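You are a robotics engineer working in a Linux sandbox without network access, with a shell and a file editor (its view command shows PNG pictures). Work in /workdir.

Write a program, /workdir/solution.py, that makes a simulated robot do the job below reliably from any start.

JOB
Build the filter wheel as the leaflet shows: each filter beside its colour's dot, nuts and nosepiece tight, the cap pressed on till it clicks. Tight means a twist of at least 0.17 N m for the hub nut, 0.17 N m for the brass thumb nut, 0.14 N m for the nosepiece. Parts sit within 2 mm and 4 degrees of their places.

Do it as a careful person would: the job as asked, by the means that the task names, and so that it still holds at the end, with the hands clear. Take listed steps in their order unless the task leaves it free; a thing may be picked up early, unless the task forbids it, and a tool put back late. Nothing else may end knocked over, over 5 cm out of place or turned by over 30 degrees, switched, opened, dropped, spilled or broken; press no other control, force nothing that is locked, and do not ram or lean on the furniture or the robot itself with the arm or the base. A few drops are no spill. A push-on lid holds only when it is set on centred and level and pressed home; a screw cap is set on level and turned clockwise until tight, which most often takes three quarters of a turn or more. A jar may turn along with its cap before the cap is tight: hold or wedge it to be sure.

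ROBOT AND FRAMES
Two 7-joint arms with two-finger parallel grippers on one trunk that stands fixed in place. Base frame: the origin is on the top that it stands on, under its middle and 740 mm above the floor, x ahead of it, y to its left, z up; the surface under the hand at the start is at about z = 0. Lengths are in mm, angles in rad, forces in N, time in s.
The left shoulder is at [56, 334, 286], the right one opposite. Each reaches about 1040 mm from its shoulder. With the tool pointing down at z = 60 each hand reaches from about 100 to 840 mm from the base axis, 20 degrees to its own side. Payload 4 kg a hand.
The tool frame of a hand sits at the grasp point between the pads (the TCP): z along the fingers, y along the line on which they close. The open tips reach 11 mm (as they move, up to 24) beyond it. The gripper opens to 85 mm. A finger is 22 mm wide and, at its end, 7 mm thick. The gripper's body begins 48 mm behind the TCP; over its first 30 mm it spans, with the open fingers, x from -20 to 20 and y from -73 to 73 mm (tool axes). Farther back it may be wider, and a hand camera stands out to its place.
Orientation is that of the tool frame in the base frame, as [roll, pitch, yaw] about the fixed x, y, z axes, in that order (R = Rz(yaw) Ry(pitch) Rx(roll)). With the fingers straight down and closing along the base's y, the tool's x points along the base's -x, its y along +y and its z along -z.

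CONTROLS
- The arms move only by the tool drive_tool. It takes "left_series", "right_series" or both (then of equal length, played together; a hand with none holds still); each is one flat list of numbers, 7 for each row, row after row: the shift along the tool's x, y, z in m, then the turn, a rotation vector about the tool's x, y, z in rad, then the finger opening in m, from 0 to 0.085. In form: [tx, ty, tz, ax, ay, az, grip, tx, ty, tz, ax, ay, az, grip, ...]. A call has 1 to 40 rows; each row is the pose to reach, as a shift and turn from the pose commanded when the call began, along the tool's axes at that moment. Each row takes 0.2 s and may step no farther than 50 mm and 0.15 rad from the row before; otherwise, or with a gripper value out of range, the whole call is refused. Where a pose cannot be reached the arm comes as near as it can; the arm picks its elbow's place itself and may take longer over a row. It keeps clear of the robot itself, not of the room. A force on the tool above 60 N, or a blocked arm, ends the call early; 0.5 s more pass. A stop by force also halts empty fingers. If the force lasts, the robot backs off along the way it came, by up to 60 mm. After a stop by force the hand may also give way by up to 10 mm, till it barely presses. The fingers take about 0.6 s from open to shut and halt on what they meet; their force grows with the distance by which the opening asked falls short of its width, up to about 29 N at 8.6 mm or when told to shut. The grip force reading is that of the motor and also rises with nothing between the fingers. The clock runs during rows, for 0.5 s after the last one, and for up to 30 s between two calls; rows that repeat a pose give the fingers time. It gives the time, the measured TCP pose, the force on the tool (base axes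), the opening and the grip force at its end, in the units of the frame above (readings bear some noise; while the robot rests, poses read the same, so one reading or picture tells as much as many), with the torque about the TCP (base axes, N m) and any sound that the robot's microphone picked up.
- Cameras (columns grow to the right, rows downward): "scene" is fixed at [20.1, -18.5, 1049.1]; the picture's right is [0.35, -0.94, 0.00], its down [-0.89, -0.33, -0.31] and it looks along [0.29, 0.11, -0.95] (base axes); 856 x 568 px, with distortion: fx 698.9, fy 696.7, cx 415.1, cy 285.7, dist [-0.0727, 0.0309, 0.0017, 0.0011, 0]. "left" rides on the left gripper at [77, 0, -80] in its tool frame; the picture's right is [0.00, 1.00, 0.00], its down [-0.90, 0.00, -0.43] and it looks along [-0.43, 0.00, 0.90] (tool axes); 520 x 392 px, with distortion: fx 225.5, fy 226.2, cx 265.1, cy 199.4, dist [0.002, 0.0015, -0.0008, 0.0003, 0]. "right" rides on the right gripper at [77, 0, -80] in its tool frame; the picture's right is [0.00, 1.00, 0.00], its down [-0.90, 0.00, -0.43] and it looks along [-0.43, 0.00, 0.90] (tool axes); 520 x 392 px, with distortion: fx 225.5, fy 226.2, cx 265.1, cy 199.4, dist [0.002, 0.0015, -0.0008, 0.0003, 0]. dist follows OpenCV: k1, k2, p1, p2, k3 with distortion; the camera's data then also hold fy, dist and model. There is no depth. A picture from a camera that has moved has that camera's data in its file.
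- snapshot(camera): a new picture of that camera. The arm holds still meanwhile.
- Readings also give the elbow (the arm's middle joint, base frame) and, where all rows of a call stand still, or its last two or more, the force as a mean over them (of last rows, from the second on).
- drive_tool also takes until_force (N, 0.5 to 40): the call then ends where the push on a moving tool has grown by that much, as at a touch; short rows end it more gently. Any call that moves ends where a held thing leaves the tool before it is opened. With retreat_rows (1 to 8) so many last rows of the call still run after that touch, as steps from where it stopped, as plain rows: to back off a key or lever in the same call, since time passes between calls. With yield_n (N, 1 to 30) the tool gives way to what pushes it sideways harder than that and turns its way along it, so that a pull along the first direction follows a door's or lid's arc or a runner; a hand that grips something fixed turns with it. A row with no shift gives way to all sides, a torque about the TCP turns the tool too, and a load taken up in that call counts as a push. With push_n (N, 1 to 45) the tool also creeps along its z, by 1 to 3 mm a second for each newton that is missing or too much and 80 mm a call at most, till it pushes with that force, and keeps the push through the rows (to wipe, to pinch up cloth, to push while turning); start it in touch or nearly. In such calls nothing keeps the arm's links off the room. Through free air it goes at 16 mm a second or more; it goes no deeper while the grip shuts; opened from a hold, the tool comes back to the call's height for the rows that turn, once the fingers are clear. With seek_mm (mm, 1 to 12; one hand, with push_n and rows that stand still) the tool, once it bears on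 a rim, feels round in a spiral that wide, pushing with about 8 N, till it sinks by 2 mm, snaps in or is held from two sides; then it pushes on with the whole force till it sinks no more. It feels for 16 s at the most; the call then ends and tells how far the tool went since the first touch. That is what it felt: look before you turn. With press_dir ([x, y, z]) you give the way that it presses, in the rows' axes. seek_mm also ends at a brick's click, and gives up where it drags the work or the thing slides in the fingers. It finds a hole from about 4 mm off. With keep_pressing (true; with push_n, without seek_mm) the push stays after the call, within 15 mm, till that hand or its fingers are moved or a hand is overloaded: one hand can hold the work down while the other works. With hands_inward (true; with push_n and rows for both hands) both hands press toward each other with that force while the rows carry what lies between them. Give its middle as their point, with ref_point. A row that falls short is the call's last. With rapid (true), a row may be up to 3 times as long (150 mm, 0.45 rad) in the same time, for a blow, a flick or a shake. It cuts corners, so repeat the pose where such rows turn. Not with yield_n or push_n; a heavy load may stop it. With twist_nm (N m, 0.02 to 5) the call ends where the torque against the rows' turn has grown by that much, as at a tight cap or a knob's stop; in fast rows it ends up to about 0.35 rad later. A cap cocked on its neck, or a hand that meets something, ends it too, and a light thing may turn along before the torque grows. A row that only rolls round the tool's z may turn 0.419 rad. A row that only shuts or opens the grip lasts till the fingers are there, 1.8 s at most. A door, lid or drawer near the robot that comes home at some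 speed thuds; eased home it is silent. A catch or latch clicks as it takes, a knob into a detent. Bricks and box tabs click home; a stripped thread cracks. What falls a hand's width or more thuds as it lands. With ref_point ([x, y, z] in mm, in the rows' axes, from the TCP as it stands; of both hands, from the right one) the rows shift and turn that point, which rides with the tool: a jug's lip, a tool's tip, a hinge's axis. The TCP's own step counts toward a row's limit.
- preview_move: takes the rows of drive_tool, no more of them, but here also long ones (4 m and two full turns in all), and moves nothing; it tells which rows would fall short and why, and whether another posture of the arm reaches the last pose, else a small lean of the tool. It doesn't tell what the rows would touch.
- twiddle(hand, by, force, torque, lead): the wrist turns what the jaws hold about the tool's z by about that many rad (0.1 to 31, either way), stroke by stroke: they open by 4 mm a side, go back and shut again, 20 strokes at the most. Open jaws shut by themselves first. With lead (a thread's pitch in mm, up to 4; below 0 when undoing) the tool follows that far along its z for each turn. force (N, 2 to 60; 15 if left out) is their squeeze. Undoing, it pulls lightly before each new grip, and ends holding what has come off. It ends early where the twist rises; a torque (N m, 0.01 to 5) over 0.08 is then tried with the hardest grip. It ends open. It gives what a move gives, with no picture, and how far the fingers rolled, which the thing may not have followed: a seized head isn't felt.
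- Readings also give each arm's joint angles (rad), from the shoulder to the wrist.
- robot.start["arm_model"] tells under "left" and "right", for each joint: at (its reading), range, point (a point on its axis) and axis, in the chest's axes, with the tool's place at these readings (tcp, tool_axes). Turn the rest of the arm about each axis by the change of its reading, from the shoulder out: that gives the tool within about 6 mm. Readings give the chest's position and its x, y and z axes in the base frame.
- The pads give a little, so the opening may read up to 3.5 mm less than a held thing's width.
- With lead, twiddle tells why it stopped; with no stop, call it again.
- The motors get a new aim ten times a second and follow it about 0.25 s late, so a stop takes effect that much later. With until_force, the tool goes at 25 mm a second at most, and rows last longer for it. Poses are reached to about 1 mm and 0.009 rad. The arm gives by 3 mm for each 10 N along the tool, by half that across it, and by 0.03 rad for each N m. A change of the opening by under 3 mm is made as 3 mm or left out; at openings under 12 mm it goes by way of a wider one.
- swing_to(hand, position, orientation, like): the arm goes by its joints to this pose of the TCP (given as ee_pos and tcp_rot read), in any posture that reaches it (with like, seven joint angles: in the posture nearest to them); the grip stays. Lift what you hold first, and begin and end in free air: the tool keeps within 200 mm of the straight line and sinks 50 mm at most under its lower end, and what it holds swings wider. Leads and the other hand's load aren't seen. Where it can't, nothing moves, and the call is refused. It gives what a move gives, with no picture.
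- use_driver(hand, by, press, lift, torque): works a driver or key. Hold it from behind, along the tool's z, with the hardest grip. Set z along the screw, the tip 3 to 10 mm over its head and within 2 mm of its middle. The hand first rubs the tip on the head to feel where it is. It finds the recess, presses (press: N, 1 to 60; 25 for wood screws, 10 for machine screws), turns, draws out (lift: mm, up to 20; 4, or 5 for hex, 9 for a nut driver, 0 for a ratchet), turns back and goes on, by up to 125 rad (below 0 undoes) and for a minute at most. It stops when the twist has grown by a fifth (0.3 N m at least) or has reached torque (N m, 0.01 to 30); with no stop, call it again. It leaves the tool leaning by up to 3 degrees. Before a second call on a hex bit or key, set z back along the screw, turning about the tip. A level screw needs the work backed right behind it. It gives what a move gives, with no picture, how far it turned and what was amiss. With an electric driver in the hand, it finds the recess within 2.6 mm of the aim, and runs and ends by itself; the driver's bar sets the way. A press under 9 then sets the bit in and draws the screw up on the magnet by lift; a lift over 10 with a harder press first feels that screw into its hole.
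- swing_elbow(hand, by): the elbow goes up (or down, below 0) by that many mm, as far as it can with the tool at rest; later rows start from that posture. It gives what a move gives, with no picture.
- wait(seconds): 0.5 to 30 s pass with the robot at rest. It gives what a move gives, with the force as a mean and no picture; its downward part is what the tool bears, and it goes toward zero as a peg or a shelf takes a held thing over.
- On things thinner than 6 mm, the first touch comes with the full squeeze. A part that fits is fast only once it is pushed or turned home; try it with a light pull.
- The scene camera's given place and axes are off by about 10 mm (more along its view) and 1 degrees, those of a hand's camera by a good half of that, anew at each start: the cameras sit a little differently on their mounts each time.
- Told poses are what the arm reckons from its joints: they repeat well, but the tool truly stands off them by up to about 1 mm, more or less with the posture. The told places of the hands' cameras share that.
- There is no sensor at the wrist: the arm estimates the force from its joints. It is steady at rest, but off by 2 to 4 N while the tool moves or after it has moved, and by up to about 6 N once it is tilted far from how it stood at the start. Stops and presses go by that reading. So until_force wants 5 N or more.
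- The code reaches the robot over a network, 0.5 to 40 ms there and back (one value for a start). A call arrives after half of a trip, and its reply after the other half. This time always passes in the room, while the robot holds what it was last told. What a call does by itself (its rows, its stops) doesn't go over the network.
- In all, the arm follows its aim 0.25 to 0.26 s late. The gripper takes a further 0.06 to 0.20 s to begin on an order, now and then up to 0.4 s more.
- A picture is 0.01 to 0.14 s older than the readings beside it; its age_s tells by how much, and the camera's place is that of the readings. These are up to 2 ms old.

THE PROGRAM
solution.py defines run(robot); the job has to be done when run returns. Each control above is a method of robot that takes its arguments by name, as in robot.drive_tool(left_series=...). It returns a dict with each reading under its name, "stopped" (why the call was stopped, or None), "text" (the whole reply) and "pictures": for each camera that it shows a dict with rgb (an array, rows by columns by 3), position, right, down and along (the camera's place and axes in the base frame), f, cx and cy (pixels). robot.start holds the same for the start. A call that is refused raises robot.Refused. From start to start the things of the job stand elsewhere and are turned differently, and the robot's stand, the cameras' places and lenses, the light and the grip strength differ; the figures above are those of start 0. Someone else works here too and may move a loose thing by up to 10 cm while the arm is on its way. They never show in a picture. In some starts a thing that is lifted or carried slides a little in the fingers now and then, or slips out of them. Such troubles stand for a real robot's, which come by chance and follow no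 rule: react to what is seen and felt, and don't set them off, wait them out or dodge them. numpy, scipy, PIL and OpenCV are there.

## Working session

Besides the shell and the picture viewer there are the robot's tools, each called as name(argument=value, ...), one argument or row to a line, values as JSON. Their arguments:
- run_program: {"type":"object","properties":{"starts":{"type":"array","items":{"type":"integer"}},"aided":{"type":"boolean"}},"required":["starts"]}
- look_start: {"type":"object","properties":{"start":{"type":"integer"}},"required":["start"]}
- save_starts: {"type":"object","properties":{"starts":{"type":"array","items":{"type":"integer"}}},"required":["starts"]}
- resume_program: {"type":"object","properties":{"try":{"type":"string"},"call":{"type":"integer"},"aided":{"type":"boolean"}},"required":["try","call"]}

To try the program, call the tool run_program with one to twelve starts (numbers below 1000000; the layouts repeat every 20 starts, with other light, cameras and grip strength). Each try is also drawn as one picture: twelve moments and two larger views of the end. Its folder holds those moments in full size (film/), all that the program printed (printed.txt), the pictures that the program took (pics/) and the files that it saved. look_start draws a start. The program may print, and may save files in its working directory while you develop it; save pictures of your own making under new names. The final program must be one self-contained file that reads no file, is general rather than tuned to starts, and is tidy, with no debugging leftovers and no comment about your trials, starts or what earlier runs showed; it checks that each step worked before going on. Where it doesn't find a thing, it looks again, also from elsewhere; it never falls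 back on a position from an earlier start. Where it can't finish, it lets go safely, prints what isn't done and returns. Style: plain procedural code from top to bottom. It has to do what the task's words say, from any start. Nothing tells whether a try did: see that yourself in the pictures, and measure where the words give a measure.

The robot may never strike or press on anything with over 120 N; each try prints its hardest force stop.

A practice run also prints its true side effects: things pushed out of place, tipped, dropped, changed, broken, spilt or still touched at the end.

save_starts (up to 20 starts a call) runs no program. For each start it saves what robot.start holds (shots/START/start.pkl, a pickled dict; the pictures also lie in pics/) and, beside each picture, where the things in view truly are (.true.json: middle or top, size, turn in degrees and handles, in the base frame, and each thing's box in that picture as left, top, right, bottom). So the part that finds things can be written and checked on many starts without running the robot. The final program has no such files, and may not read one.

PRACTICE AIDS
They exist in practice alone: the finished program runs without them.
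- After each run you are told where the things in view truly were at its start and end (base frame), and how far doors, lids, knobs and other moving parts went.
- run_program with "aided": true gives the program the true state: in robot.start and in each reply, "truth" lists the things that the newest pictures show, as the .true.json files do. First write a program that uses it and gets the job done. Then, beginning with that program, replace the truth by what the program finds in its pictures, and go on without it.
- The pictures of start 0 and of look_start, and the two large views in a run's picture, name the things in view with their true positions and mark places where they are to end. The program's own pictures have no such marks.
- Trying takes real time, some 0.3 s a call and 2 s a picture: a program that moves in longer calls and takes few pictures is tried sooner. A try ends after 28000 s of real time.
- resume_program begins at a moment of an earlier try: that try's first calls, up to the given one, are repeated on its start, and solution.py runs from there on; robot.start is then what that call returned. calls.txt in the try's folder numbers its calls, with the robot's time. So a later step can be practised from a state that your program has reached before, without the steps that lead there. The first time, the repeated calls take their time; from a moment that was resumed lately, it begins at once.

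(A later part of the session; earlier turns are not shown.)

```bash
cd /workdir && cat src/30_move.py src/40_see.py
```

```text
# ---------------------------------------------------------------- moving

def note(reply):
    readings.update(reply)
    if reply.get("heard"):
        sounds.append(str(reply["heard"]))
    return reply


def tool(hand):
    pose = frame(readings[hand + "_ee_pos"] + offset[hand])
    pose[:3, :3] = Rotation.from_euler("xyz", readings[hand + "_tcp_rot"]).as_matrix()
    return pose


def rows(hand, poses):
    back = np.linalg.inv(tool(hand))
    series = []
    for pose in poses:
        step = back @ pose
        series += [*(step[:3, 3] / 1000), *turn_of(step), opening[hand] / 1000]
    return {hand + "_series": [float(value) for value in series]}


def drive(robot, hand, poses, **options):
    """Plays the poses; tells whether the call ran to its end."""
    stopped = note(robot.drive_tool(**rows(hand, poses), **options))["stopped"]
    if held[hand] and ("left the tool" in str(stopped) or readings[hand + "_opening"] < breadth[hand] - 4.5):
        raise Slipped
    return not stopped


def straight(robot, hand, goal, step=32.0, **options):
    return drive(robot, hand, line(tool(hand), goal, step)[:39] + [goal], **options)


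def rise(robot, hand, height, step=12.0, **options):
    return straight(robot, hand, shifted(tool(hand), (0, 0, height)), step, **options)


def set_fingers(robot, hand, width):
    opening[hand] = float(np.clip(width, 0, 85))
    drive(robot, hand, [tool(hand)] * 2)


def raise_elbow(robot, hand):
    """Rolling the wrist lets the elbow wander sideways; this brings it back over the arm's line."""
    out = wrist_of(hand, tool(hand))[:2]
    elbow = (np.array(readings[hand + "_elbow"]) - SHOULDER[hand])[:2]
    if abs(out[0] * elbow[1] - out[1] * elbow[0]) > 70 * np.linalg.norm(out):
        note(robot.swing_elbow(hand=hand, by=150))


def swing(robot, hand, goal):
    """Goes to the goal by the joints, into the elbow-up posture."""
    try:
        note(robot.swing_to(hand=hand, position=goal[:3, 3].tolist(), like=arm_shape(hand, goal)[0].tolist(),
                            orientation=Rotation.from_matrix(goal[:3, :3]).as_euler("xyz").tolist()))
    except robot.Refused:
        return False
    return is_at(hand, goal)


def is_at(hand, goal):
    error = np.linalg.inv(tool(hand)) @ goal
    return np.linalg.norm(error[:3, 3]) < 5 and np.linalg.norm(turn_of(error)) < 0.04


def travel(robot, hand, goal):
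    """Takes the hand over the parts to the goal; tells whether it got there."""
    for _ in range(2):
        way = [tool(hand)]
        for pose in route(hand, way[0], goal):
            if not np.allclose(way[-1], pose, atol=1e-3):
                way.append(pose)
        way = way[1:] + [goal]
        while way:
            rolled = np.cumsum([abs(wrap(heading(b) - heading(a))) for a, b in zip([tool(hand)] + way, way)])
            count = min(int((rolled < 1.7).sum()) + 2, 38)
            leg, way = way[:count], way[count:]
            if not drive(robot, hand, leg) or not is_at(hand, leg[-1]):
                break
            raise_elbow(robot, hand)
        else:
            return True
        if headroom(hand, tool(hand)) < 5:
            swing(robot, hand, tool(hand))
    return False


def rest_pose(hand):
    """High up on the hand's own side, where the upper arm stands upright and out of the other's way."""
    return tool_down((290, 490, 340), 0.4) if hand == "left" else tool_down((340, -410, 340), 0.0)


def park(robot, hand):
    goal = rest_pose(hand)
    if not is_at(hand, goal):
        travel(robot, hand, goal)
    if is_at(hand, goal) and np.abs(readings[hand + "_joint angles"] - arm_shape(hand, goal)[0]).max() > 1.5:
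        swing(robot, hand, goal)


def hover(robot, hand, goal, height=40.0):
    """Takes the hand at least this high over the goal, and back so far that its camera looks straight down on it."""
    above = shifted(goal, (0, 0, height if held[hand] else max(headroom(hand, goal), height)))
    for back in (60, 40, 20, 0):
        pose = shifted(above, -back * above[:3, 0] * (1, 1, 0))
        if in_reach(hand, pose) and clearance([pose], loaded_balls(hand), ROBOT_BULK) > 10:
            break
    if held[hand]:
        floor = max(lowest_pass(hand, way, obstacles()[len(ROBOT_BULK):]) for way in [pose] + line(pose, above, 10))
        pose[2, 3] = max(pose[2, 3], floor)
    return travel(robot, hand, pose)


def come_down(robot, hand, goal):
    """Moves level till the hand is over the goal, and then down to it."""
    above = shifted(goal, (0, 0, tool(hand)[2, 3] - goal[2, 3]))
    way = line(tool(hand), above, 25) + [above] + line(above, goal, 14)
    return drive(robot, hand, way + [goal]) and is_at(hand, goal)


# ---------------------------------------------------------------- what the parts look like

# The colour inside an edge less the colour outside it; EITHER takes any contrast.
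LIGHT, DARK, EITHER = np.ones(3) / 3, -np.ones(3) / 3, np.zeros(3)
# An edge shows while the cosine between its outward normal and the way to the camera lies in this range.
# Seen from well behind, an edge hides the shadow at its foot.
NEAR, FAR, WELL_BEHIND, ALL_ROUND = (0, 1), (-1, 0), (-1, -0.12), (-1, 1)
CHROMA = np.array([[1, -0.5, -0.5], [0, 0.866, -0.866]])


def tint(name):
    hue = np.radians(HUE[name][0])
    return np.array([np.cos(hue), np.sin(hue)]) @ CHROMA


def spoke(radius, degrees):
    return radius * np.cos(np.radians(degrees)), radius * np.sin(np.radians(degrees))


def circle(middle, z, radius, count, tone, side=ALL_ROUND, arc=(0, 360)):
    """Points on a round edge, as rows of x, y, z, the outward normal's x and y, side and tone."""
    x, y = spoke(1, arc[0] + (arc[1] - arc[0]) * (np.arange(count) + 0.5) / count)
    return np.c_[middle[0] + radius * x, middle[1] + radius * y, 0 * x + z, x, y, np.tile([*side, *tone], (count, 1))]


def segment(start, end, z, count, tone, side=ALL_ROUND):
    """The same for a straight edge with its outside on the right."""
    x, y = np.linspace(start, end, count).T
    along = np.subtract(end, start) / np.linalg.norm(np.subtract(end, start))
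    return np.c_[x, y, np.tile([z, along[1], -along[0], *side, *tone], (count, 1))]


AXIS, WINDOW, POSTS = (0, 0), (0, -40), ((72, 0), (-72, 0))
BASE_SIDES = [((-68, -68.1), (68, -68.1)), ((82.1, -54), (82.1, 54)),
              ((68, 68.1), (-68, 68.1)), ((-82.1, 54), (-82.1, -54))]
EDGES = {name: np.vstack(edges) for name, edges in {
    "base": [circle(WINDOW, 18, 14.1, 32, LIGHT), circle(WINDOW, 18, 11.9, 32, DARK), circle((0, 16), 18, 2.5, 10, LIGHT)]
    + [segment(*ends, 17.1, 24, DARK, WELL_BEHIND) for ends in BASE_SIDES],
    "carousel": [circle(AXIS, 6, 58, 72, LIGHT)]
    + [circle(spoke(40, angle), 6, 12.25, 20, DARK) for angle in FILTERS.values()]
    + [circle(spoke(18.8, angle), 6, 4.4, 10, tint(name)) for name, angle in FILTERS.items()],
    "keeper": [circle(AXIS, 3, 56, 72, DARK, FAR), circle(AXIS, 0, 56, 72, DARK, NEAR), circle((0, 7.45), 13, 2.2, 8, LIGHT)]
    + [circle(spoke(40, angle), z, 10.4, 20, LIGHT, side) for angle in FILTERS.values() for z, side in ((3, NEAR), (0, FAR))],
    "cover": [circle(AXIS, 28, 63, 90, tint("cover"), FAR), circle(AXIS, 0, 63, 90, tint("cover"), NEAR),
              circle(WINDOW, 33.5, 17.8, 36, -tint("cover"), NEAR), circle(WINDOW, 33.5, 17.8, 36, LIGHT, FAR),
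              circle(WINDOW, 33.5, 14.7, 36, DARK)]
    + [circle(post, 28, 9, 16, tint("cover"), FAR, (way - 85, way + 85)) for post, way in zip(POSTS, (0, 180))]
    + [circle(post, 28, 3.4, 12, -tint("cover"), NEAR) for post in POSTS],
    "hub nut": [circle(AXIS, 10.7, 10.5, 36, EITHER), circle(AXIS, 10.7, 3.5, 18, DARK)],
    "thumb nut": [circle(AXIS, 11.7, 10.5, 36, EITHER), circle(AXIS, 11.7, 3.5, 18, DARK)],
    "nosepiece": [circle(AXIS, 39.2, 15.8, 36, EITHER), circle(AXIS, 39.8, 11.9, 48, DARK)],
    "cap": [circle(AXIS, 13.3, 18.9, 54, tint("cap"))],
    **{name: [circle(AXIS, 15.8, 13.8, 48, tint(name))] for name in FILTERS},
}.items()}
# The ring by which a part is searched for (middle, z, radius), and the radius at which its colour is read.
RING = {"base": (WINDOW, 18, 13, 7), "carousel": (AXIS, 6, 58, 55), "keeper": (AXIS, 3, 56, 53),
        "cover": (AXIS, 28, 63, 59), "hub nut": (AXIS, 11, 11, 7), "thumb nut": (AXIS, 12, 11, 7),
        "nosepiece": (AXIS, 40, 13.5, 13.5), "cap": (AXIS, 14, 19, 15),
        **{name: (AXIS, 16.5, 14, 12) for name in FILTERS}}
# The marks that tell the six like turns of a disc apart: place and colour.
MARKS = {"carousel": [((*spoke(18.8, angle), 6), tint(name)) for name, angle in FILTERS.items()],
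         "keeper": [((0, 7.45, 13), LIGHT)]}
# The radii of the bores in the small parts' bottom and top faces.
BORES = {"hub nut": (3.5, 3.5), "thumb nut": (3.5, 3.5), "nosepiece": (11.9, 11.9), "cap": (16.2, 0),
         **{name: (9.7, 10.8) for name in FILTERS}}
KEYED = ("base", "carousel", "keeper", "cover")


# ---------------------------------------------------------------- pictures

def told_mount(hand, picture):
    camera = frame(picture["position"])
    camera[:3, :3] = Rotation.from_matrix(np.array([picture[key] for key in ("right", "down", "along")]).T).as_matrix()
    return np.linalg.inv(tool(hand)) @ camera


def look(robot, hand):
    """A picture from a hand's camera, with what is needed to measure in it."""
    picture = robot.snapshot(camera=hand)["pictures"][hand]
    image = cv2.GaussianBlur(picture["rgb"].astype(np.float32), (0, 0), 0.6)
    if hand not in mount:
        mount[hand] = told_mount(hand, picture)
        balance[hand] = 110 / np.median(image[:200, 100:-100], (0, 1))
    return {"hand": hand, "lens": picture, "image": image * balance[hand].astype(np.float32), "tool": tool(hand),
            "width": readings[hand + "_opening"], "held": held[hand]}


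def eye(view):
    return view["tool"] @ mount[view["hand"]]


def project(view, points):
    camera, lens = eye(view), view["lens"]
    local = (points - camera[:3, 3]) @ camera[:3, :3]
    depth = np.maximum(local[..., 2], 1.0)
    x, y = np.clip(local[..., 0] / depth, -2, 2), np.clip(local[..., 1] / depth, -2, 2)
    k1, k2, p1, p2 = lens["dist"][:4]
    square = x * x + y * y
    scale = 1 + square * (k1 + k2 * square)
    return np.stack([lens["cx"] + lens["f"] * (x * scale + 2 * p1 * x * y + p2 * (square + 2 * x * x)),
                     lens["cy"] + lens["fy"] * (y * scale + 2 * p2 * x * y + p1 * (square + 2 * y * y))], -1)


def sample(view, pixels):
    grid = pixels.astype(np.float32).reshape(len(pixels), -1, 2)
    colours = cv2.remap(view["image"], grid, None, cv2.INTER_CUBIC, borderMode=cv2.BORDER_REPLICATE)
    return colours.reshape(*pixels.shape[:-1], 3)


def in_picture(view, points):
    """Which points lie in the picture and not behind the gripper."""
    pixels = project(view, points)
    free = ((pixels > 4) & (pixels < np.array(view["image"].shape[1::-1]) - 5)).all(-1)
    back = np.linalg.inv(view["tool"])
    camera = apply(back, eye(view)[:3, 3])
    rays = apply(back, points) - camera
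    tip, half = tip_reach(view["width"]), view["width"] / 2
    boxes = [((-22, -75, -80), (22, 75, -44))]
    for sign in (1, -1):
        boxes += [((-12.5, sign * (half - 1), tip - 40), (12.5, sign * (half + 11), tip + 1.5)),
                  ((-16, sign * (half + 4), tip - 60), (16, sign * (half + 26), tip - 27)),
                  ((-21, sign * (half / 2 + 2), -50), (21, sign * (half / 2 + 52), tip - 42))]
    for corners in boxes:
        one, other = ((corner - camera) / (rays + 1e-9) for corner in corners)
        free &= np.minimum(one, other).max(-1) > np.minimum(np.maximum(one, other).min(-1), 1)
    return free


def hidden_by(name, pose, camera, points, own=False, margin=0.5):
    """Which points a part hides from the camera; its own edges are not hidden by the piece that they lie on."""
    back = np.linalg.inv(pose)
    points, camera = apply(back, points), apply(back, camera)
    rays = camera - points + 1e-6
    hidden = np.zeros(points.shape[:-1], bool)
    for x, y, radius, bottom, top in BULK[name]:
        low, high = np.sort([np.clip((z - points[..., 2]) / rays[..., 2], 0, 1) for z in (bottom, top)], 0)
        spokes = points[..., :2] - (x, y)
        nearest = np.clip(-(spokes * rays[..., :2]).sum(-1) / (rays[..., :2] ** 2).sum(-1), low, high)
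        crossed = np.linalg.norm(spokes + nearest[..., None] * rays[..., :2], axis=-1) < radius + margin
        crossed &= (high - low) * np.linalg.norm(rays, axis=-1) > 1.2
        hidden |= crossed & ~(own & (np.linalg.norm(spokes, axis=-1) < radius + 1))
    return hidden


def in_sight(view, name, pose, points):
    """Which points round a part are hidden neither by the gripper nor by the other parts."""
    free = in_picture(view, points)
    others = [(other, place) for other, place in scene() if apart(place, pose) < 170]
    if view["held"]:
        others.append((view["held"][0], view["tool"] @ view["held"][1]))
    for other, place in others:
        if other != name or np.linalg.norm(place[:3, 3] - pose[:3, 3]) > 30 and name == "thumb nut":
            free &= ~hidden_by(other, place, eye(view)[:3, 3], points)
    return free


def visible(view, name, pose, points):
    """Which points on a part show in the view."""
    return in_sight(view, name, pose, points) & ~hidden_by(name, pose, eye(view)[:3, 3], points, own=True)


# ---------------------------------------------------------------- measuring a part by its edges

def pictured(view, points, tangents):
    """Where edge points lie in the picture, and the edge's normals there."""
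    pixels = project(view, points)
    along = project(view, points + 0.1 * tangents) - pixels
    return pixels, along[:, ::-1] * (-1, 1) / (np.linalg.norm(along, axis=1)[:, None] + 1e-9)


def edges_in(view, name, pose):
    """The edge points that show on a part which is the right way up: in space, in the picture, normals and tones."""
    model = EDGES[name]
    points = apply(pose, model[:, :3])
    normals = model[:, 3:5] @ pose[:3, :2].T
    rays = eye(view)[:3, 3] - points
    facing = (rays * normals).sum(1) / np.linalg.norm(rays, axis=1)
    shown = (model[:, 5] < facing) & (facing < model[:, 6]) & visible(view, name, pose, points)
    return points[shown], *pictured(view, points[shown], np.cross(pose[:3, 2], normals[shown])), model[shown, 7:]


def outline(name, pose, camera):
    """The rims and sides that show on a round part, however it lies: points, tangents and tones."""
    seen_from = apply(np.linalg.inv(pose), camera)
    distance, towards = np.hypot(*seen_from[:2]), bearing(seen_from)
    edges = []
    for _, _, radius, bottom, top in BULK[name][~BULK[name][:, :2].any(1)]:
        angles = np.linspace(0, 2 * np.pi, 30 if radius < 30 else 60, endpoint=False)
        side_shows = distance * np.cos(angles - towards) > radius
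        for z, way in ((bottom, -1), (top, 1)):
            face_shows = way * (seen_from[2] - z) > 0
            edges += [(radius - 0.2, angle, z, way, 0, 0) for angle in angles[side_shows | face_shows]]
        if distance > 1.5 * radius:
            edges += [(radius, towards + way * np.arccos(radius / distance), z, 0, -way, 0)
                      for way in (-1, 1) for z in np.arange(bottom + 1.5, top - 1, 2.5)]
    for radius, z, way in zip(BORES.get(name, ()), (0, height_of(name)), (-1, 1)):
        if radius and way * (seen_from[2] - z) > 0.3 * distance:
            edges += [(radius, angle, z, way, 0, name not in FILTERS or z == 0) for angle in angles[::1 if radius > 5 else 2]]
    radius, angle, z, around, along, bore = np.array(edges).T
    points = apply(pose, np.c_[radius * np.cos(angle), radius * np.sin(angle), z])
    tangents = np.c_[-around * np.sin(angle), around * np.cos(angle), along] @ pose[:3, :3].T
    shown = ~hidden_by(name, pose, camera, points, margin=-0.7)
    points -= 0.3 * np.outer(around, pose[:3, 2])
    return points[shown], tangents[shown], np.outer(bore, DARK)[shown]

def outline_in(view, name, pose):
    points, tangents, tones = outline(name, pose, eye(view)[:3, 3])
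    shown = in_sight(view, name, pose, points)
    return points[shown], *pictured(view, points[shown], tangents[shown]), tones[shown]


def find_edges(view, pixels, across, tones, reach):
    """How far along its normal each point finds its edge, and how clear that edge is (0 to 1)."""
    steps = np.arange(-reach - 1, reach + 1.01, 0.5)
    spots = pixels[:, None] + steps[:, None] * across[:, None]
    aside = 0.7 * across[:, None, ::-1] * (1, -1)
    profiles = (sample(view, spots + aside) + sample(view, spots - aside)) / 2
    drops = profiles[:, :-2] - profiles[:, 2:]
    any_change = np.hypot(drops.mean(2), np.linalg.norm(drops @ CHROMA.T, axis=2))
    contrast = np.where(tones.any(1)[:, None], (drops * tones[:, None]).sum(2), any_change)
    before, middle, after = contrast[:, :-2], contrast[:, 1:-1], contrast[:, 2:]
    peaks = np.where((middle >= before) & (middle >= after), middle, 0) * (1 - 0.5 * (steps[2:-2] / reach) ** 2)
    best = np.arange(len(pixels)), peaks.argmax(1)
    bend = np.minimum(before[best] - 2 * middle[best] + after[best], -1e-6)
    offsets = steps[2:-2][best[1]] + np.clip(0.25 * (before[best] - after[best]) / bend, -0.25, 0.25)
    return offsets, np.clip((peaks[best] - 2) / 8, 0, 1)


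def motions(pivot, points):
    """How the points move for a shift along, and a turn about, each axis of the pivot (a turn of 1 is 0.01 rad)."""
    axes = pivot[:3, :3].T
    return np.array([np.broadcast_to(axis, points.shape) for axis in axes]
                    + [0.01 * np.cross(axis, points - pivot[:3, 3]) for axis in axes])


def fit(name, pose, views, free="xy", reaches=(5, 3, 2, 1.5), edges=edges_in, calibrate=False):
    """Moves the part's pose till its edges lie on those in the views; gives it with the share that do.

    free names what may change: the place (x, y, z), the tilt (a, b) and, of a keyed part, the turn.
    With calibrate, the mount of the views' camera is fitted too. Bright faces look a little larger
    than they are; that swell is one more unknown, so that it is not taken for nearness.
    """
    loose = np.array([axis in free for axis in "xyzab"] + [name in KEYED] + [calibrate] * 6)
    damping = np.diag([0.03] * loose.sum() + [6.0])
    for reach in reaches:
        slopes, offsets, clearness = [], [], []
        for view in views:
            points, pixels, across, tones = edges(view, name, pose)
            if len(points) >= 8:
                moves = np.concatenate([motions(pose, points), -motions(eye(view), points)])[loose]
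                shifts = ((project(view, points + 0.01 * moves) - pixels) * across).sum(2).T / 0.01
                slopes.append(np.c_[shifts, np.where(tones.sum(1) < -0.5, -1, 1)])
                found = find_edges(view, pixels, across, tones, reach)
                offsets.append(found[0])
                clearness.append(found[1])
        if not slopes:
            return pose, 0.0
        slopes, offsets, clearness = np.vstack(slopes), np.concatenate(offsets), np.concatenate(clearness)
        misses, change = offsets, np.zeros(12)
        for softness in (reach, reach / 2, reach / 4, reach / 4):
            weighted = slopes.T * clearness / (1 + (misses / softness) ** 2)
            solution = np.linalg.solve(weighted @ slopes + damping, weighted @ offsets)
            solution[-1] = np.clip(solution[-1], -0.6, 0.6)
            misses, change[loose] = offsets - slopes @ solution, solution[:-1]
        pose = pose @ frame(change[:3], 0.01 * change[3:6])
        if calibrate:
            mount[views[0]["hand"]] = mount[views[0]["hand"]] @ frame(change[6:9], 0.01 * change[9:])
    return pose, float((clearness * (np.abs(misses) < 0.9)).sum() / (len(misses) + 4))


# ---------------------------------------------------------------- finding parts that stand on the table

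def grain_of(image):
    """An image's edges as complex numbers: the size tells how clear they are, half the angle which way they face."""
    slope = (cv2.Sobel(image, -1, 1, 0) + 1j * cv2.Sobel(image, -1, 0, 1)) / 8
    return (slope ** 2).mean(2) / ((np.abs(slope) ** 2).mean(2) + 12)


def ring_places(name, views):
    """The places on the table where the views show most of the part's ring."""
    _, z, radius, _ = RING[name]
    cell, margin = 1.5, radius + 6
    x, y = np.meshgrid(*(np.arange(low - margin, high + margin, cell) for low, high in zip(*TABLE)))
    points = np.stack([x, y, 0 * x + z], -1)
    grain, seen = np.zeros(x.shape, complex), np.zeros(x.shape)
    for view in views:
        camera = eye(view)[:3, 3]
        near = np.hypot(x - camera[0], y - camera[1]) < 1.2 * camera[2]
        if near.any():
            part = np.ix_(near.any(1), near.any(0))
            weight = near[part] & in_picture(view, points[part])
            if view["held"]:
                weight &= ~hidden_by(view["held"][0], view["tool"] @ view["held"][1], camera, points[part])
            grain[part] += weight * grain_of(sample(view, project(view, points[part])))
            seen[part] += weight
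    span = np.arange(-int(margin / cell), int(margin / cell) + 1) * cell
    spokes = span[None] + 1j * span[:, None] + 1e-9
    band = np.exp(-0.5 * ((np.abs(spokes) - radius) / 1.2) ** 2)
    band /= band.sum()
    kernel = band * (spokes / np.abs(spokes)) ** 2
    score = cv2.filter2D(grain.real, -1, kernel.real) + cv2.filter2D(grain.imag, -1, kernel.imag)
    score /= cv2.filter2D(seen, -1, band) + 0.4
    peaks = np.argwhere((score == cv2.dilate(score, np.ones((13, 13)))) & (score > 0.1))
    return [points[row, column, :2] for row, column in sorted(peaks, key=lambda peak: -score[tuple(peak)])[:40]]


def colours_at(name, pose, views, points):
    points = apply(pose, points)
    return np.vstack([sample(view, project(view, points))[visible(view, name, pose, points)] for view in views])


def hues(name, colours):
    """Which colours are strong ones, and how far their hues are off the part's, as a share of its leeway."""
    chroma = colours @ CHROMA.T / (colours.mean(-1)[..., None] + 20)
    hue, leeway = np.radians(HUE.get(name, (0, 180)))
    return np.linalg.norm(chroma, axis=-1) > 0.2, wrap(np.arctan2(chroma[..., 1], chroma[..., 0]) - hue) / leeway


def has_colour(name, place, views):
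    """Whether the ring at this place has the part's colour, or none if the part is grey."""
    middle, z, _, radius = RING[name]
    strong, misses = hues(name, colours_at(name, upright(*(place - middle)), views, circle(middle, z, radius, 24, EITHER)[:, :3]))
    if len(strong) < 6:
        return False
    return strong.mean() > 0.3 and abs(np.median(misses[strong])) < 1 if name in HUE else strong.mean() < 0.25


def recognise(name, ring, views, free):
    """The part's pose if its ring lies over this frame, and the share of its edges that the views bear out."""
    turns = np.radians(np.arange(0, 60 if name in MARKS else 360, 10)) if name in KEYED else [0]
    poses = [ring @ upright(0, 0, 0, turn) @ np.linalg.inv(upright(*RING[name][0])) for turn in turns]
    reaches = (7, 3, 1.5) if name in KEYED else (3, 2, 1.5)
    pose, share = max((fit(name, pose, views, free, reaches) for pose in poses), key=lambda result: result[1])
    if name in MARKS:
        poses = [pose @ upright(0, 0, 0, turn) for turn in np.arange(6) * np.pi / 3]
        pose = max(poses, key=lambda pose: marks_match(name, pose, views))
        pose, share = fit(name, pose, views, free, (2, 1.5))
    return pose, share


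def marks_match(name, pose, views):
    return sum((colours_at(name, pose, views, np.array([point])) @ tone).sum() for point, tone in MARKS[name])


def find(name, views, free="xy"):
    """The poses at which the views show such a part, with their scores, the best first."""
    places = [place for place in ring_places(name, views) if has_colour(name, place, views)]
    found = [recognise(name, upright(*place), views, free) for place in places[:2 if name in KEYED else 8]]
    return sorted(found, key=lambda result: -result[1])
```

```bash
cd /workdir && cat src/45_fallen.py src/50_know.py
```

```text
# ---------------------------------------------------------------- finding parts however they lie

def attitudes(name):
    """The ways in which a part may lie about its middle, most of them on its side; the large ones can only tilt."""
    tilts = [(0, 1), (7, 6), (14, 12), (21, 18), (28, 24), (35, 30)] if name in KEYED else \
        [(0, 1), (30, 6), (62, 14), (92, 30), (120, 10), (150, 6), (180, 1)]
    return [frame(turn=(*spoke(np.radians(tilt), 360 * k / count), 0)) @ frame((0, 0, -height_of(name) / 2))
            for tilt, count in tilts for k in range(count)]


def unrest(name, pose):
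    """How far a part is from resting: it touches the table or other parts, and on the table alone it can't lean."""
    lowest, tilt, bulk = bottom_of(name, pose), np.degrees(tilt_of(pose)), obstacles()
    to_parts = max(gaps(part_balls(name, pose)[:, :3], bulk).min() - 3 - BULK[name][0, 2] / 8, 0)
    leaning = min(tilt, 180 - tilt, max(abs(tilt - 80) - 12, 0))
    sunk = 0 if name in KEYED else -gaps(middle_of(name, pose)[None], bulk[bulk[:, 2] > 6])[0] - 1
    return max(min(max(abs(lowest), leaning / 4), to_parts + max(-lowest, 0)), 2 * sunk - 4)


def clues(name, view):
    """How near each pixel is to an edge that faces one of eight ways, and where the view has the look of the part."""
    grain = grain_of(view["image"])
    facing = np.maximum((grain[..., None] * np.exp(-2j * np.pi * np.arange(8) / 8)).real, 0).astype(np.float32)
    facing = cv2.GaussianBlur(cv2.dilate(facing ** 2, np.ones((3, 3))), (0, 0), 1)
    strong, misses = hues(name, view["image"])
    like = strong & (np.abs(misses) < 1.3) if name in HUE else ~strong & (np.abs(grain) > 0.7 * (name not in KEYED))
    size = int(np.ceil(2 * view["lens"]["f"] * BULK[name][0, 2] / eye(view)[2, 3]))
    return facing, cv2.blur(like.astype(float), (size, size)) > 0.2


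def lookup(image, pixels, *layer):
    columns, rows = np.moveaxis(np.clip(np.rint(pixels), 0, np.array(image.shape[1::-1]) - 1).astype(int), -1, 0)
    return image[(rows, columns, *layer)]


def rough_poses(name, views, maps, middles):
    """For each attitude, the place among these middles where the part's outline lies best on edges, with its score."""
    radius, half = BULK[name][0, 2], height_of(name) / 2
    tops, bulk = middles + (0, 0, min(radius, half)), obstacles()
    room = gaps(tops, bulk[bulk[:, 2] > 4])
    propped = room < min(radius, half) + np.hypot(radius, half)
    likely = (room > 2) & (propped | (middles[:, 2] < np.hypot(radius, half) + 2)) & (beyond(middles) < 90)
    middles, tops, propped = middles[likely], tops[likely], propped[likely]
    if not len(middles):
        return []
    shown = np.array([in_sight(view, name, frame(middles[0]), tops) for view in views])
    pixels = np.array([project(view, middles) for view in views])
    like = np.array([lookup(likeness, spots) for (_, likeness), spots in zip(maps, pixels)])
    likely = ((shown & like).sum(0) >= 2) & (like | ~shown).all(0)
    centre, results = middles.mean(0), []
    for attitude in attitudes(name):
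        over_table = middles[:, 2] + bottom_of(name, attitude)
        tried = likely & (over_table > -2.5) & (propped | (over_table < 2.5))
        if tried.any():
            scores = 0
            for view, (facing, _), weights, spots in zip(views, maps, shown[:, tried], pixels[:, tried]):
                rim, across = pictured(view, *outline(name, shifted(attitude, centre), eye(view)[:3, 3])[:2])
                ways = np.rint(np.arctan2(across[:, 1], across[:, 0]) * 8 / np.pi).astype(int) % 8
                on_edges = lookup(facing, spots[:, None] + rim - project(view, centre), ways).mean(1)
                scores += weights * on_edges / (shown[:, tried].sum(0) + 1)
            results.append((shifted(attitude, middles[tried][scores.argmax()]), scores.max()))
    return results


def weigh(name, pose, views):
    """Fits a part's outline; gives its pose, the share of the outline that is borne out, and by how many points that wins."""
    pose, share = fit(name, pose, views, "xyzab", (4, 3, 2, 1.5), outline_in)
    count = sum(len(outline_in(view, name, pose)[0]) for view in views)
    return pose, share, (share - 0.35) * count - 15 * max(unrest(name, pose) - 1.5, 0)


def find_lying(name, views, place, radius):
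    """The poses, in any attitude, at which the views show such a part within the radius of a place, the best first."""
    maps, found = [clues(name, view) for view in views], []
    block = np.mgrid[-15:15:3, -15:15:3, 5:105:3].reshape(3, -1).T + (*place[:2], 0)
    corners = np.arange(-(radius // 30), radius // 30 + 1) * 30
    for x in corners:
        for y in corners[np.hypot(x, corners) <= radius]:
            rough = sorted(rough_poses(name, views, maps, block + (x, y, 0)), key=lambda result: -result[1])
            found += [weigh(name, pose, views) for pose, score in rough[:6 if radius >= 30 else 20] if score > 0.2]
    flips = [frame((0, 0, height_of(name) + along), (np.pi, 0, 0)) for along in (-3.5, 0, 3.5) if name not in KEYED]
    for pose, _, _ in sorted(found, key=lambda result: -result[2])[:5]:
        found += [weigh(name, pose @ change, views) for change in [np.eye(4)] + flips]
    distinct = []
    for result in sorted(found, key=lambda result: -result[2]):
        if all(np.linalg.norm(middle_of(name, result[0]) - middle_of(name, other[0])) > 14 for other in distinct):
            distinct.append(result)
    return distinct


# ---------------------------------------------------------------- keeping track of the parts

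def add_thing(name, pose, lost=False, failed=()):
    things.append({"name": name, "pose": pose, "lost": lost, "failed": list(failed)})


def forget(thing):
    things[:] = [other for other in things if other is not thing]


def known(name):
    return [thing for thing in things if thing["name"] == name and not thing["lost"]]


def the_base():
    return next(thing for thing in things if thing["name"] == "base")


def pose_of(name):
    return next(pose for other, pose in scene() if other == name)


def missing():
    """The names of the parts that are neither on the base, nor in a hand, nor known on the table."""
    names = [thing["name"] for thing in things if not thing["lost"]] + [name for name, _ in fitted]
    names += [load[0] for load in held.values() if load]
    return [name for name in BULK if names.count(name) < (2 if name == "thumb nut" else 1)]


def overlaps(name, pose):
    own = bulk_of(name, pose)
    others = np.vstack([ROBOT_BULK] + [bulk_of(thing["name"], thing["pose"]) for thing in things if not thing["lost"]])
    gaps = np.linalg.norm(own[:, None, :2] - others[:, :2], axis=2) - own[:, None, 2] - others[:, 2]
    return gaps[:, others[:, 3] < 10].min() < -8


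def confirmed(name, pose, views):
    """The leaflet pictures the parts, so where it may be in the way two views have to agree on a part."""
    shares = [fit(name, pose, [view], "", (1.5,))[1] for view in views]
    return sum(share > 0.4 for share in shares) >= (2 if pose[0, 3] > LEAFLET_FOOT else 1)


def discover(names, views):
    """Searches the views for these parts standing on the table, the large ones first."""
    for name in sorted(names, key=lambda name: -BULK[name][0][2]):
        for pose, score in find(name, views):
            if score > 0.6 and name in missing() and not overlaps(name, pose) and confirmed(name, pose, views):
                add_thing(name, pose)
                dbg("found", name, pz(pose), score)


def refresh(view):
    """Checks that the loose parts in plain view still stand where they did."""
    camera = eye(view)
    for thing in things:
        name, pose = thing["name"], thing["pose"]
        if name != "base" and standing(pose) and apart(pose, camera) < 0.9 * camera[2, 3]:
            rim = apply(pose, circle(RING[name][0], RING[name][1], RING[name][2] + 2, 24, EITHER)[:, :3])
            if visible(view, name, pose, rim).mean() > 0.8:
                now, share = fit(name, pose, [view], "xy", (7, 4, 2, 1.5))
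                if share < 0.4:
                    thing["lost"] = True
                    dbg("lost", name, pz(pose), share)
                elif apart(now, pose) > 3:
                    thing["pose"] = now


def scan(robot, hand, x):
    """Pictures along a line across the hand's side of the table."""
    poses = [tool_down((x, SIDE[hand] * y, 200), -SIDE[hand] * np.pi / 2) for y in (380, 240, 100, -40)]
    return [look(robot, hand) for pose in poses if in_reach(hand, pose) and travel(robot, hand, pose)]


def calibrate(robot, hand, turn=0.0):
    """Finds the base and learns from it how the hand's camera sits on its mount; gives the pictures taken."""
    mount.pop(hand, None)
    views = []
    for x in (330, 450, 240):
        views += scan(robot, hand, x)
        found = [result for view in views for result in find("base", [view], free="xyz") if result[1] > 0.6]
        if found:
            break
    else:
        return None
    pose = max(found, key=lambda result: result[1])[0]
    base = upright(*pose[:2, 3], 0, heading(pose))
    out = base[:2, 3] - SHOULDER[hand][:2]
    close = []
    for roll, back, z in ((-1.5, 10, 105), (0, 50, 105), (0, 0, 190), (1.5, 10, 105)):
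        goal = tool_down((*base[:2, 3], z), bearing(out) + SIDE[hand] * (roll + turn)) @ frame((-back, 0, 0))
        if travel(robot, hand, goal if in_reach(hand, goal) else shifted(goal, (*(60 * out / np.linalg.norm(out)), 0))):
            close.append(look(robot, hand))
    base, share = fit("base", base, close, "xy", (14, 10, 6, 4, 2, 1.5), calibrate=True)
    base, _ = fit("base", base, close + views, "xy", (4, 3, 2, 2), calibrate=True)
    dbg("calibrated", hand, pz(base), share, _, mount[hand][:3, 3])
    if share < 0.6 or len(close) < 3:
        return None
    if known("base"):
        offset[hand] = pose_of("base")[:3, 3] - base[:3, 3]
        return [{**view, "tool": shifted(view["tool"], offset[hand])} for view in views]
    add_thing("base", base)
    return views


def handier(place):
    """The hand that has the place more comfortably in reach."""
    return min(HANDS, key=lambda hand: abs(np.linalg.norm(place[:2] - SHOULDER[hand][:2]) - 430))


def look_round(robot, place, height):
    """Pictures of a place from three sides."""
    hand, views = handier(place), []
    park(robot, OTHER[hand])
    out = place[:2] - SHOULDER[hand][:2]
    middle = SHOULDER[hand][:2] + out * np.clip(np.linalg.norm(out), 270, 620) / np.linalg.norm(out)
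    for roll in (0, 1.7, -1.7):
        goal = tool_down((max(middle[0], 170), middle[1], height), bearing(out) + roll)
        goal = shifted(goal, (0, 0, headroom(hand, goal)))
        for _ in range(10):
            if trespass(goal, hand_balls(85)) > 5:
                goal = shifted(goal, (-15, 0, 0) if goal[1, 3] > WALL + 120 else (0, 15, 0))
        if in_reach(hand, goal) and travel(robot, hand, goal):
            if opening[hand] < 85:
                set_fingers(robot, hand, 85)
            views.append(look(robot, hand))
    return views


def examine(robot, name, pose, views):
    """Takes a closer look at what may be a fallen part; gives its pose, and by how many points the pictures bear it out."""
    if name in KEYED:
        pose, share = recognise(name, pose, views, "xyzab")
        return pose, 200 * (share - 0.3)
    middle = middle_of(name, pose)
    found = find_lying(name, look_round(robot, middle, max(middle[2] + 55, 80)), middle, 0)
    return found[0][::2] if found else (pose, 0)


def search(robot, name, place, failed=()):
    """Looks for a part round a place, however it lies; tells whether it was found."""
    views, count = look_round(robot, place, 190), len(things)
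    if name in KEYED:
        discover([name], views)
    if len(things) > count:
        return True
    best, surest = None, 25
    for pose, _, evidence in find_lying(name, views, place, 90 if name in KEYED else 130)[:3]:
        dbg("  candidate", name, middle_of(name, pose), np.degrees(tilt_of(pose)), _, evidence)
        if evidence > 5 and surest < 50:
            pose, evidence = examine(robot, name, pose, views)
            dbg("  examined", name, middle_of(name, pose), np.degrees(tilt_of(pose)), evidence)
            if evidence > surest:
                best, surest = pose, evidence
    if best is None:
        return False
    if best[2, 3] < 4 and tilt_of(best) < (0.05 if name in KEYED else 0.25):
        best = upright(*middle_of(name, best)[:2], 0, heading(best))
    add_thing(name, best, failed=failed if np.linalg.norm(best[:2, 3] - place[:2]) < 20 else ())
    return True


def search_table(robot, name):
    """Looks for a part all over the table, from the base outwards; tells whether it was found."""
    places = [np.array([x, y, 0.0]) for x in (200, 420) for y in range(-400, 401, 200)]
    places.sort(key=lambda place: np.linalg.norm(place - pose_of("base")[:3, 3]))
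    return any(search(robot, name, place) for place in places)


def find_base_again(robot, base):
    """Measures the base, which may have been pushed, by its sides."""
    views = look_round(robot, base["pose"][:3, 3], 190)
    starts = [base["pose"] @ upright(x, y, 0, turn) for x in range(-60, 61, 30) for y in range(-60, 61, 30) for turn in (-0.3, 0, 0.3)]
    results = []
    for base["pose"] in starts + [base["pose"]]:
        results.append(fit("base", base["pose"], views, "xy", (16, 10, 6, 4, 2, 1.5)))
    pose, share = max(results, key=lambda result: result[1])
    dbg(" base again", pz(pose), share)
    if share > 0.5:
        base["pose"], base["lost"] = pose, False


def find_lost(robot):
    """Looks for each part that isn't where it was, round the place where it was last."""
    for thing in [thing for thing in things if thing["lost"]]:
        if thing["name"] == "base":
            find_base_again(robot, thing)
        else:
            forget(thing)
            search(robot, thing["name"], thing["pose"][:3, 3], thing["failed"])
```

```bash
cd /workdir && cat src/60_work.py
```

```text
# ---------------------------------------------------------------- taking and setting down

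def settled_fit(name, pose, views):
    """Fits a part in views from two sides, which also tell a little of its height."""
    found, _ = fit(name, pose, views, "xyz", (5, 3, 2, 1.5))
    dbg("   z", name, pz(found)[:3], pose[2, 3])
    return fit(name, shifted(pose, (0, 0, np.clip(0.5 * (found[2, 3] - pose[2, 3]), -0.6, 0.6))), views, "xy", (4, 2, 1.5))


def grip(robot, hand, thing, goal, width):
    """Lowers the open fingers to the goal and shuts them on the thing; tells whether they hold it."""
    for _ in range(2):
        if straight(robot, hand, goal, 5, until_force=10):
            break
    if tool(hand)[2, 3] < goal[2, 3] + 2:
        grasp, wide = np.linalg.inv(tool(hand)) @ thing["pose"], opening[hand]
        set_fingers(robot, hand, 0)
        dbg(" shut", thing["name"], readings[hand + "_opening"], readings[hand + "_gripper_force"])
        if -4.5 < readings[hand + "_opening"] - width < (2 if standing(thing["pose"]) else 5):
            if abs(grasp[1, 2]) < 0.5:
                grasp = frame((0, -middle_of(thing["name"], grasp)[1], 0)) @ grasp
            held[hand], breadth[hand] = (thing["name"], grasp), width
            forget(thing)
            return True
        set_fingers(robot, hand, wide)
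    thing["lost"] = True
    return False


def pick(robot, hand, thing, yaw, lean):
    """Takes a standing thing; tells whether it is in the hand."""
    name = thing["name"]
    width, tips = GRIP[name]
    opening[hand] = width + WIDER
    thing["failed"].append((hand, yaw))
    if not hover(robot, hand, grasp_pose(name, thing["pose"], yaw, lean)):
        return False
    views = [look(robot, hand)]
    pose, share = fit(name, thing["pose"], views, "xy", (8, 5, 3, 1.5))
    dbg(" look1", pz(pose), share)
    thing["lost"] = share < 0.33
    refresh(views[0])
    if any(other["lost"] for other in things if other["name"] != "base"):
        thing["failed"].pop()
        return False
    goal = grasp_pose(name, pose, yaw, lean)
    if clearance([shifted(goal, (0, 0, up)) for up in (0, 20)], loaded_balls(hand), obstacles(thing)) < 1:
        return False
    if not come_down(robot, hand, shifted(goal, (0, 0, height_of(name) - tips + 6))):
        return False
    views.append(look(robot, hand))
    if fit(name, pose, views[1:], "xy", (4, 2, 1.5))[1] < 0.3:
        thing["lost"] = True
        dbg(" lost at look2")
        return False
    thing["pose"], share = settled_fit(name, pose, views)
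    dbg(" look2", pz(thing["pose"]), share)
    if not grip(robot, hand, thing, grasp_pose(name, thing["pose"], yaw, lean), width):
        return False
    view = look(robot, hand)
    sighting[hand] = np.linalg.inv(view["tool"]) @ fit(name, load(hand), [view], "xy", (3, 2, 1.5))[0]
    if name in KEYED:
        held[hand] = name, sighting[hand]
    rise(robot, hand, 15, 8)
    return True


def has_slid(view):
    """Whether the part in the hand has shifted since it was taken."""
    hand, name = view["hand"], view["held"][0]
    before = view["tool"] @ sighting[hand]
    now, share = fit(name, before, [view], "xy", (6, 3, 2, 1.5))
    dbg("   in hand", pz(np.linalg.inv(before) @ now), share, view["width"])
    return apart(before, now) > 1 or abs(wrap(heading(now) - heading(before))) > 0.012


def load(hand):
    return tool(hand) @ held[hand][1]


def carrying(hand, pose, yaw):
    """The tool's pose that has the held part stand at pose; a round part is turned to suit the tool's yaw."""
    goal = pose @ np.linalg.inv(held[hand][1])
    if yaw is None:
        return goal
    return pose @ upright(0, 0, 0, yaw - heading(goal)) @ np.linalg.inv(held[hand][1])


def let_go(robot, hand):
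    held[hand] = None
    set_fingers(robot, hand, breadth[hand] + LOOSER)


def give_up(robot, hand):
    """Takes note that the part which was in this hand has fallen somewhere under it."""
    add_thing(held[hand][0], upright(*load(hand)[:2, 3]), lost=True)
    dbg(" SLIPPED", held[hand][0], pz(load(hand)))
    let_go(robot, hand)


def lower(robot, hand):
    """Lowers the held part till it rests, and lets go of it; unless it stands upright, it has to be looked at again."""
    name = held[hand][0]
    for _ in range(2):
        height = bottom_of(name, load(hand))
        rise(robot, hand, -height - 8, 2 + height / 30, until_force=8)
        if bottom_of(name, load(hand)) < 6:
            break
    pose = load(hand)
    dbg(" set down", pz(pose), bottom_of(name, pose))
    let_go(robot, hand)
    add_thing(name, upright(*middle_of(name, pose)[:2], 0, heading(pose)), lost=not standing(pose))
    rise(robot, hand, 20)


def set_aside(robot, hand, wishes=()):
    """Stands the held part on the table: as wished (spot and tool's yaw) if it can, else on the nearest free spot."""
    name, bulk, options = held[hand][0], obstacles(), list(wishes)
    for spot in free_spots(name, load(hand)):
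        yaws = bearing(spot[:3, 3] - SHOULDER[hand]) + np.radians(np.arange(-90, 91, 30))
        cost, yaw = min((grasp_cost(hand, carrying(hand, spot, yaw), GRIP[name][0] + WIDER, bulk), yaw) for yaw in yaws)
        if cost < 4:
            options.append((spot, yaw))
        if len(options) == 3:
            break
    for spot, yaw in options:
        if travel(robot, hand, shifted(carrying(hand, spot, yaw), (0, 0, 14))):
            break
    lower(robot, hand)


def rescue(robot, thing):
    """Takes a part that has tumbled or is hemmed in to a free spot, and turns it towards upright as far as the tool can lean.

    Tells whether there was a way to try that.
    """
    choice = plan_rescue(thing)
    if choice is None:
        return False
    hand, goal, width, way = choice
    dbg("===== rescue", thing["name"], hand, "width", width, "twist", twist(hand, goal), "lean", np.degrees(tilt_of(goal)) - 180, "grasp", pz(np.linalg.inv(goal) @ thing["pose"])[:3], turning_lean(np.linalg.inv(goal) @ thing["pose"]), "spot", way[-1][:3, 3])
    thing["failed"].append((hand, heading(goal)))
    park(robot, OTHER[hand])
    opening[hand] = width + 12
    above = shifted(goal, (0, 0, 30))
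    if travel(robot, hand, shifted(above, (0, 0, headroom(hand, above)))) and come_down(robot, hand, above):
        if grip(robot, hand, thing, goal, width):
            rise(robot, hand, 15, 8)
            turned = travel(robot, hand, way[0]) and drive(robot, hand, way + way[-1:])
            dbg("  turned", turned, is_at(hand, way[-1]), np.array(readings[hand + "_joint angles"]))
            lower(robot, hand)
            things[-1]["lost"] = True
            rise(robot, hand, 35)
            straight(robot, hand, tool_down(tool(hand)[:3, 3], heading(tool(hand))))
    park(robot, hand)
    return True


# ---------------------------------------------------------------- fitting

def seat_of(step):
    _, onto, place = step
    return pose_of(onto) @ upright(*place)


def update(name, pose):
    """Takes note of the measured pose of the base, or of a part on it."""
    if name == "base":
        the_base()["pose"] = pose
    else:
        fitted[:] = [(other, np.linalg.inv(pose_of("base")) @ pose if other == name else place) for other, place in fitted]


def aim(robot, hand, step, yaw):
    """Brings the held part just over its seat, measured afresh; gives that seat, or None if something is amiss."""
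    name, onto, _ = step
    yaw, height = None if name in KEYED else yaw, ENTRY[name][0] + 4
    if not hover(robot, hand, carrying(hand, seat_of(step), yaw), height):
        return None
    views = [look(robot, hand)]
    pose, share = fit(onto, pose_of(onto), views, "xy", (8, 5, 3, 1.5))
    dbg(" ref1", onto, pz(pose), share)
    the_base()["lost"] = share < 0.4
    if has_slid(views[0]) or share < 0.4:
        return None
    update(onto, pose)
    if not come_down(robot, hand, shifted(carrying(hand, seat_of(step), yaw), (0, 0, height))):
        return None
    views.append(look(robot, hand))
    pose, share = settled_fit(onto, pose, views)
    dbg(" ref2", onto, pz(pose), share)
    return None if has_slid(views[1]) or share < 0.4 else pose @ upright(*step[2])


def line_up(robot, hand, seat, height):
    """Nudges the held part over the seat; the joints stick a little, so that takes a few goes."""
    for _ in range(4):
        miss = seat[:3, 3] + (0, 0, height) - load(hand)[:3, 3]
        if np.linalg.norm(miss[:2]) < 0.4 and abs(miss[2]) < 1:
            break
        drive(robot, hand, [shifted(tool(hand), miss * (0.8, 0.8, 1))] * 2)
    dbg("   lined up", _, pz(np.linalg.inv(seat) @ load(hand)))


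def insert(robot, hand, seat):
    """Lowers the held part onto its mate, feeling for the way in if it meets a rim; tells whether it went in."""
    entry, rest = ENTRY[held[hand][0]]
    line_up(robot, hand, seat, entry + 2)
    for attempt in range(4):
        height = load(hand)[2, 3] - seat[2, 3]
        if attempt < 2:
            rise(robot, hand, rest - height - 6, 1.5, until_force=8 + 4 * attempt)
        else:
            drive(robot, hand, [tool(hand)] * 2, push_n=10, seek_mm=2 * attempt - 1)
        dbg(" down", attempt, pz(np.linalg.inv(seat) @ load(hand)), readings[hand + "_wrist_force"])
        height = load(hand)[2, 3] - seat[2, 3]
        if height < rest + min(0.4 * (entry - rest), 2.5):
            return height > rest - 4
    return False


def twiddle(robot, hand, name, seat, by, torque, lead):
    """Turns a part that sits at the seat, and rolls the wrist back; gives how far it rolled and whether the twist rose."""
    yaw = heading(tool(hand))
    reply = note(robot.twiddle(hand=hand, by=by, force=60, torque=torque, lead=lead))
    opening[hand], rolled = GRIP[name][0] + 10, float(reply["fingers rolled"])
    goal = grasp_pose(name, shifted(seat, (0, 0, -lead * rolled / (2 * np.pi))), yaw)
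    way = sweep(hand, tool(hand), goal)
    while way and drive(robot, hand, way[:14]):
        raise_elbow(robot, hand)
        way = way[14:]
    straight(robot, hand, goal)
    return rolled, "twist" in str(reply["stopped"])


def screw_home(robot, hand, seat):
    """Runs the held part down its thread and tightens it; tells whether the twist rose to what is due.

    A good margin over that twist is asked first, and less where the fingers slip before it is reached.
    """
    name, height = held[hand][0], load(hand)[2, 3] - seat[2, 3]
    held[hand], margins, stops = None, [0.08, 0.08, 0.06, 0.04, 0.02, 0.01], 0
    for _ in range(20):
        lead = PITCH if height > 0.5 else 0.1
        rolled, seated = twiddle(robot, hand, name, shifted(seat, (0, 0, height)), 2 * np.pi, 0.07, lead)
        height = max(height - lead * rolled / (2 * np.pi), 0)
        dbg(" ran down", rolled, seated, height)
        if seated:
            stops += twiddle(robot, hand, name, shifted(seat, (0, 0, height)), 1.5, TIGHT[name] + margins.pop(0), 0.1)[1]
            dbg(" tightened", stops, margins)
        if stops == 2 or not margins:
            break
    return stops > 0


def press_home(robot, hand, seat):
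    """Presses on the cap with shut fingers till it clicks."""
    top = seat[:3, 3] + (0, 0, height_of("cap") + ENTRY["cap"][1])
    above = tool_down(top + (0, 0, tip_reach(0) + 7), heading(tool(hand)))
    straight(robot, hand, above, 10)
    set_fingers(robot, hand, 0)
    rise(robot, hand, -14, 1.5, until_force=6)
    for force in (15, 25, 35, 45):
        if clicked():
            break
        drive(robot, hand, [tool(hand)] * 8, push_n=force)
        dbg(" pressed", force, tool(hand)[:3, 3] - top - (0, 0, tip_reach(0)), readings[hand + "_wrist_force"])
    rise(robot, hand, 25)
    return clicked()


def clicked():
    """Whether the cap has snapped on, and not popped off since."""
    news = [sound for sound in sounds if "snap" in sound or "click" in sound or "pop" in sound]
    return bool(news) and "pop" not in news[-1]


def inspect(robot, hand, name, seat):
    """Backs the empty hand off and measures the part that it has put on; gives its pose, or None if it isn't there."""
    above = grasp_pose(name, seat, heading(tool(hand)))
    straight(robot, hand, shifted(above, (0, 0, 35)), 12)
    views = [look(robot, hand)]
    hover(robot, hand, above, 60)
    views.append(look(robot, hand))
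    pose, share = fit(name, seat, views, "xyz", (6, 4, 2, 1.5))
    dbg(" placed", name, pz(np.linalg.inv(seat) @ pose), share)
    return pose if share > 0.15 else None


def square_carousel(robot):
    """The carousel has some play on the shaft's flat; this turns it to the middle of that play."""
    seat, width = seat_of(STEPS[0]), GRIP["carousel"][0]
    goals = [shifted(grasp_pose("carousel", seat, heading(seat) + turn), (0, 0, 3)) for turn in np.arange(12) * np.pi / 6]
    hand, goal = min(((hand, goal) for hand in HANDS for goal in goals),
                     key=lambda choice: grasp_cost(*choice, width + LOOSER, ROBOT_BULK))
    park(robot, OTHER[hand])
    opening[hand] = width + LOOSER
    for _ in range(3):
        hover(robot, hand, goal)
        pose, share = fit("carousel", pose_of("carousel"), [look(robot, hand)], "xy", (8, 5, 3, 1.5))
        error = wrap(heading(seat) - heading(pose))
        dbg(" carousel", pz(np.linalg.inv(seat) @ pose), share)
        if share < 0.4:
            return
        update("carousel", pose)
        goal = shifted(grasp_pose("carousel", pose, heading(goal)), (0, 0, 3))
        if abs(error) < 0.025 or not come_down(robot, hand, shifted(goal, (0, 0, 25))):
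            return
        if straight(robot, hand, goal, 5, until_force=10):
            set_fingers(robot, hand, 0)
            drive(robot, hand, [tool(hand) @ frame(turn=(0, 0, -error * part)) for part in (0.5, 1, 1)])
            set_fingers(robot, hand, width + LOOSER)
        rise(robot, hand, 25)


def put_on(robot, hand, step, yaw):
    """Fits the held part; tells whether it is on, or gives None where another go may help."""
    name, seat = step[0], aim(robot, hand, step, yaw)
    sounds.clear()
    if seat is None or not insert(robot, hand, seat):
        dbg(" AMISS")
        set_aside(robot, hand)
        things[-1]["lost"] |= seat is not None
        return None
    if name in TIGHT:
        home = screw_home(robot, hand, seat)
    else:
        let_go(robot, hand)
        home = name != "cap" or press_home(robot, hand, seat)
    pose = inspect(robot, hand, name, seat)
    error = None if pose is None else np.linalg.inv(seat) @ pose
    in_place = pose is not None and np.abs(error[:3, 3]).max() < 3.5 and abs(heading(error)) < 0.045
    if home and (in_place or name in TIGHT):
        fitted.append((name, np.linalg.inv(pose_of("base")) @ seat))
        the_base()["lost"] = not in_place
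        return True
    dbg(" !! not in place", home, in_place)
    add_thing(name, seat, lost=True)
    return False if name in TIGHT and in_place else None


def attempt(robot, step):
    """One go at a step; tells whether the part is on, or gives None where another go may help."""
    name = step[0]
    find_lost(robot)
    if not known(name) and not search_table(robot, name):
        return False
    for thing in known(name):
        if not standing(thing["pose"]):
            return None if rescue(robot, thing) else False
    if name == "keeper":
        square_carousel(robot)
    choices = [(*plan(thing, seat_of(step)), thing) for thing in known(name)]
    (cost, hand, lean, take, give), spot, thing = min(choices, key=lambda choice: choice[0][0])
    dbg("=====", name, hand, cost, "lean", lean, "twist", twist(hand, grasp_pose(name, thing["pose"], take, lean)), "spot", None if spot is None else spot[:2, 3])
    if not np.isfinite(cost):
        return None if rescue(robot, thing) else False
    park(robot, OTHER[hand])
    if not pick(robot, hand, thing, take, lean):
        return None
    return put_on(robot, hand, step, give) if spot is None else set_aside(robot, hand, [(spot, give)])


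def empty_hands(robot):
    for hand in HANDS:
        try:
            if held[hand]:
                set_aside(robot, hand)
        except Slipped:
            give_up(robot, hand)


def do_step(robot, step):
    """Fits one part; tells whether it is on."""
    for _ in range(16):
        try:
            done = attempt(robot, step)
            if done is not None:
                return done
        except Slipped:
            give_up(robot, "left" if held["left"] else "right")
        except robot.Refused as refusal:
            print("A move was refused:", refusal)
            empty_hands(robot)
    return False


def survey(robot):
    """Calibrates both cameras on the base and finds the parts; tells whether the work can begin."""
    views = []
    for hand in HANDS:
        swing(robot, hand, rest_pose(hand))
    for hand in HANDS:
        taken = calibrate(robot, hand) or calibrate(robot, hand, turn=0.5)
        park(robot, hand)
        if not taken:
            print("The base was not found with the", hand, "camera.")
            return False
        views += taken
    discover(missing(), views)
    for x in (450, 240):
        for hand in HANDS:
            if missing():
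                views += scan(robot, hand, x)
                park(robot, hand)
                discover(missing(), views)
    return True


def run(robot):
    note(robot.start)
    steps = list(STEPS)
    try:
        if survey(robot):
            while steps and (keep() or do_step(robot, steps[0])):
                steps.pop(0)
        empty_hands(robot)
        for hand in HANDS:
            park(robot, hand)
    except robot.Refused as refusal:
        print("A move was refused:", refusal)
    print("Not done: " + ", ".join(name for name, _, _ in steps) if steps else "The filter wheel is built.")
```

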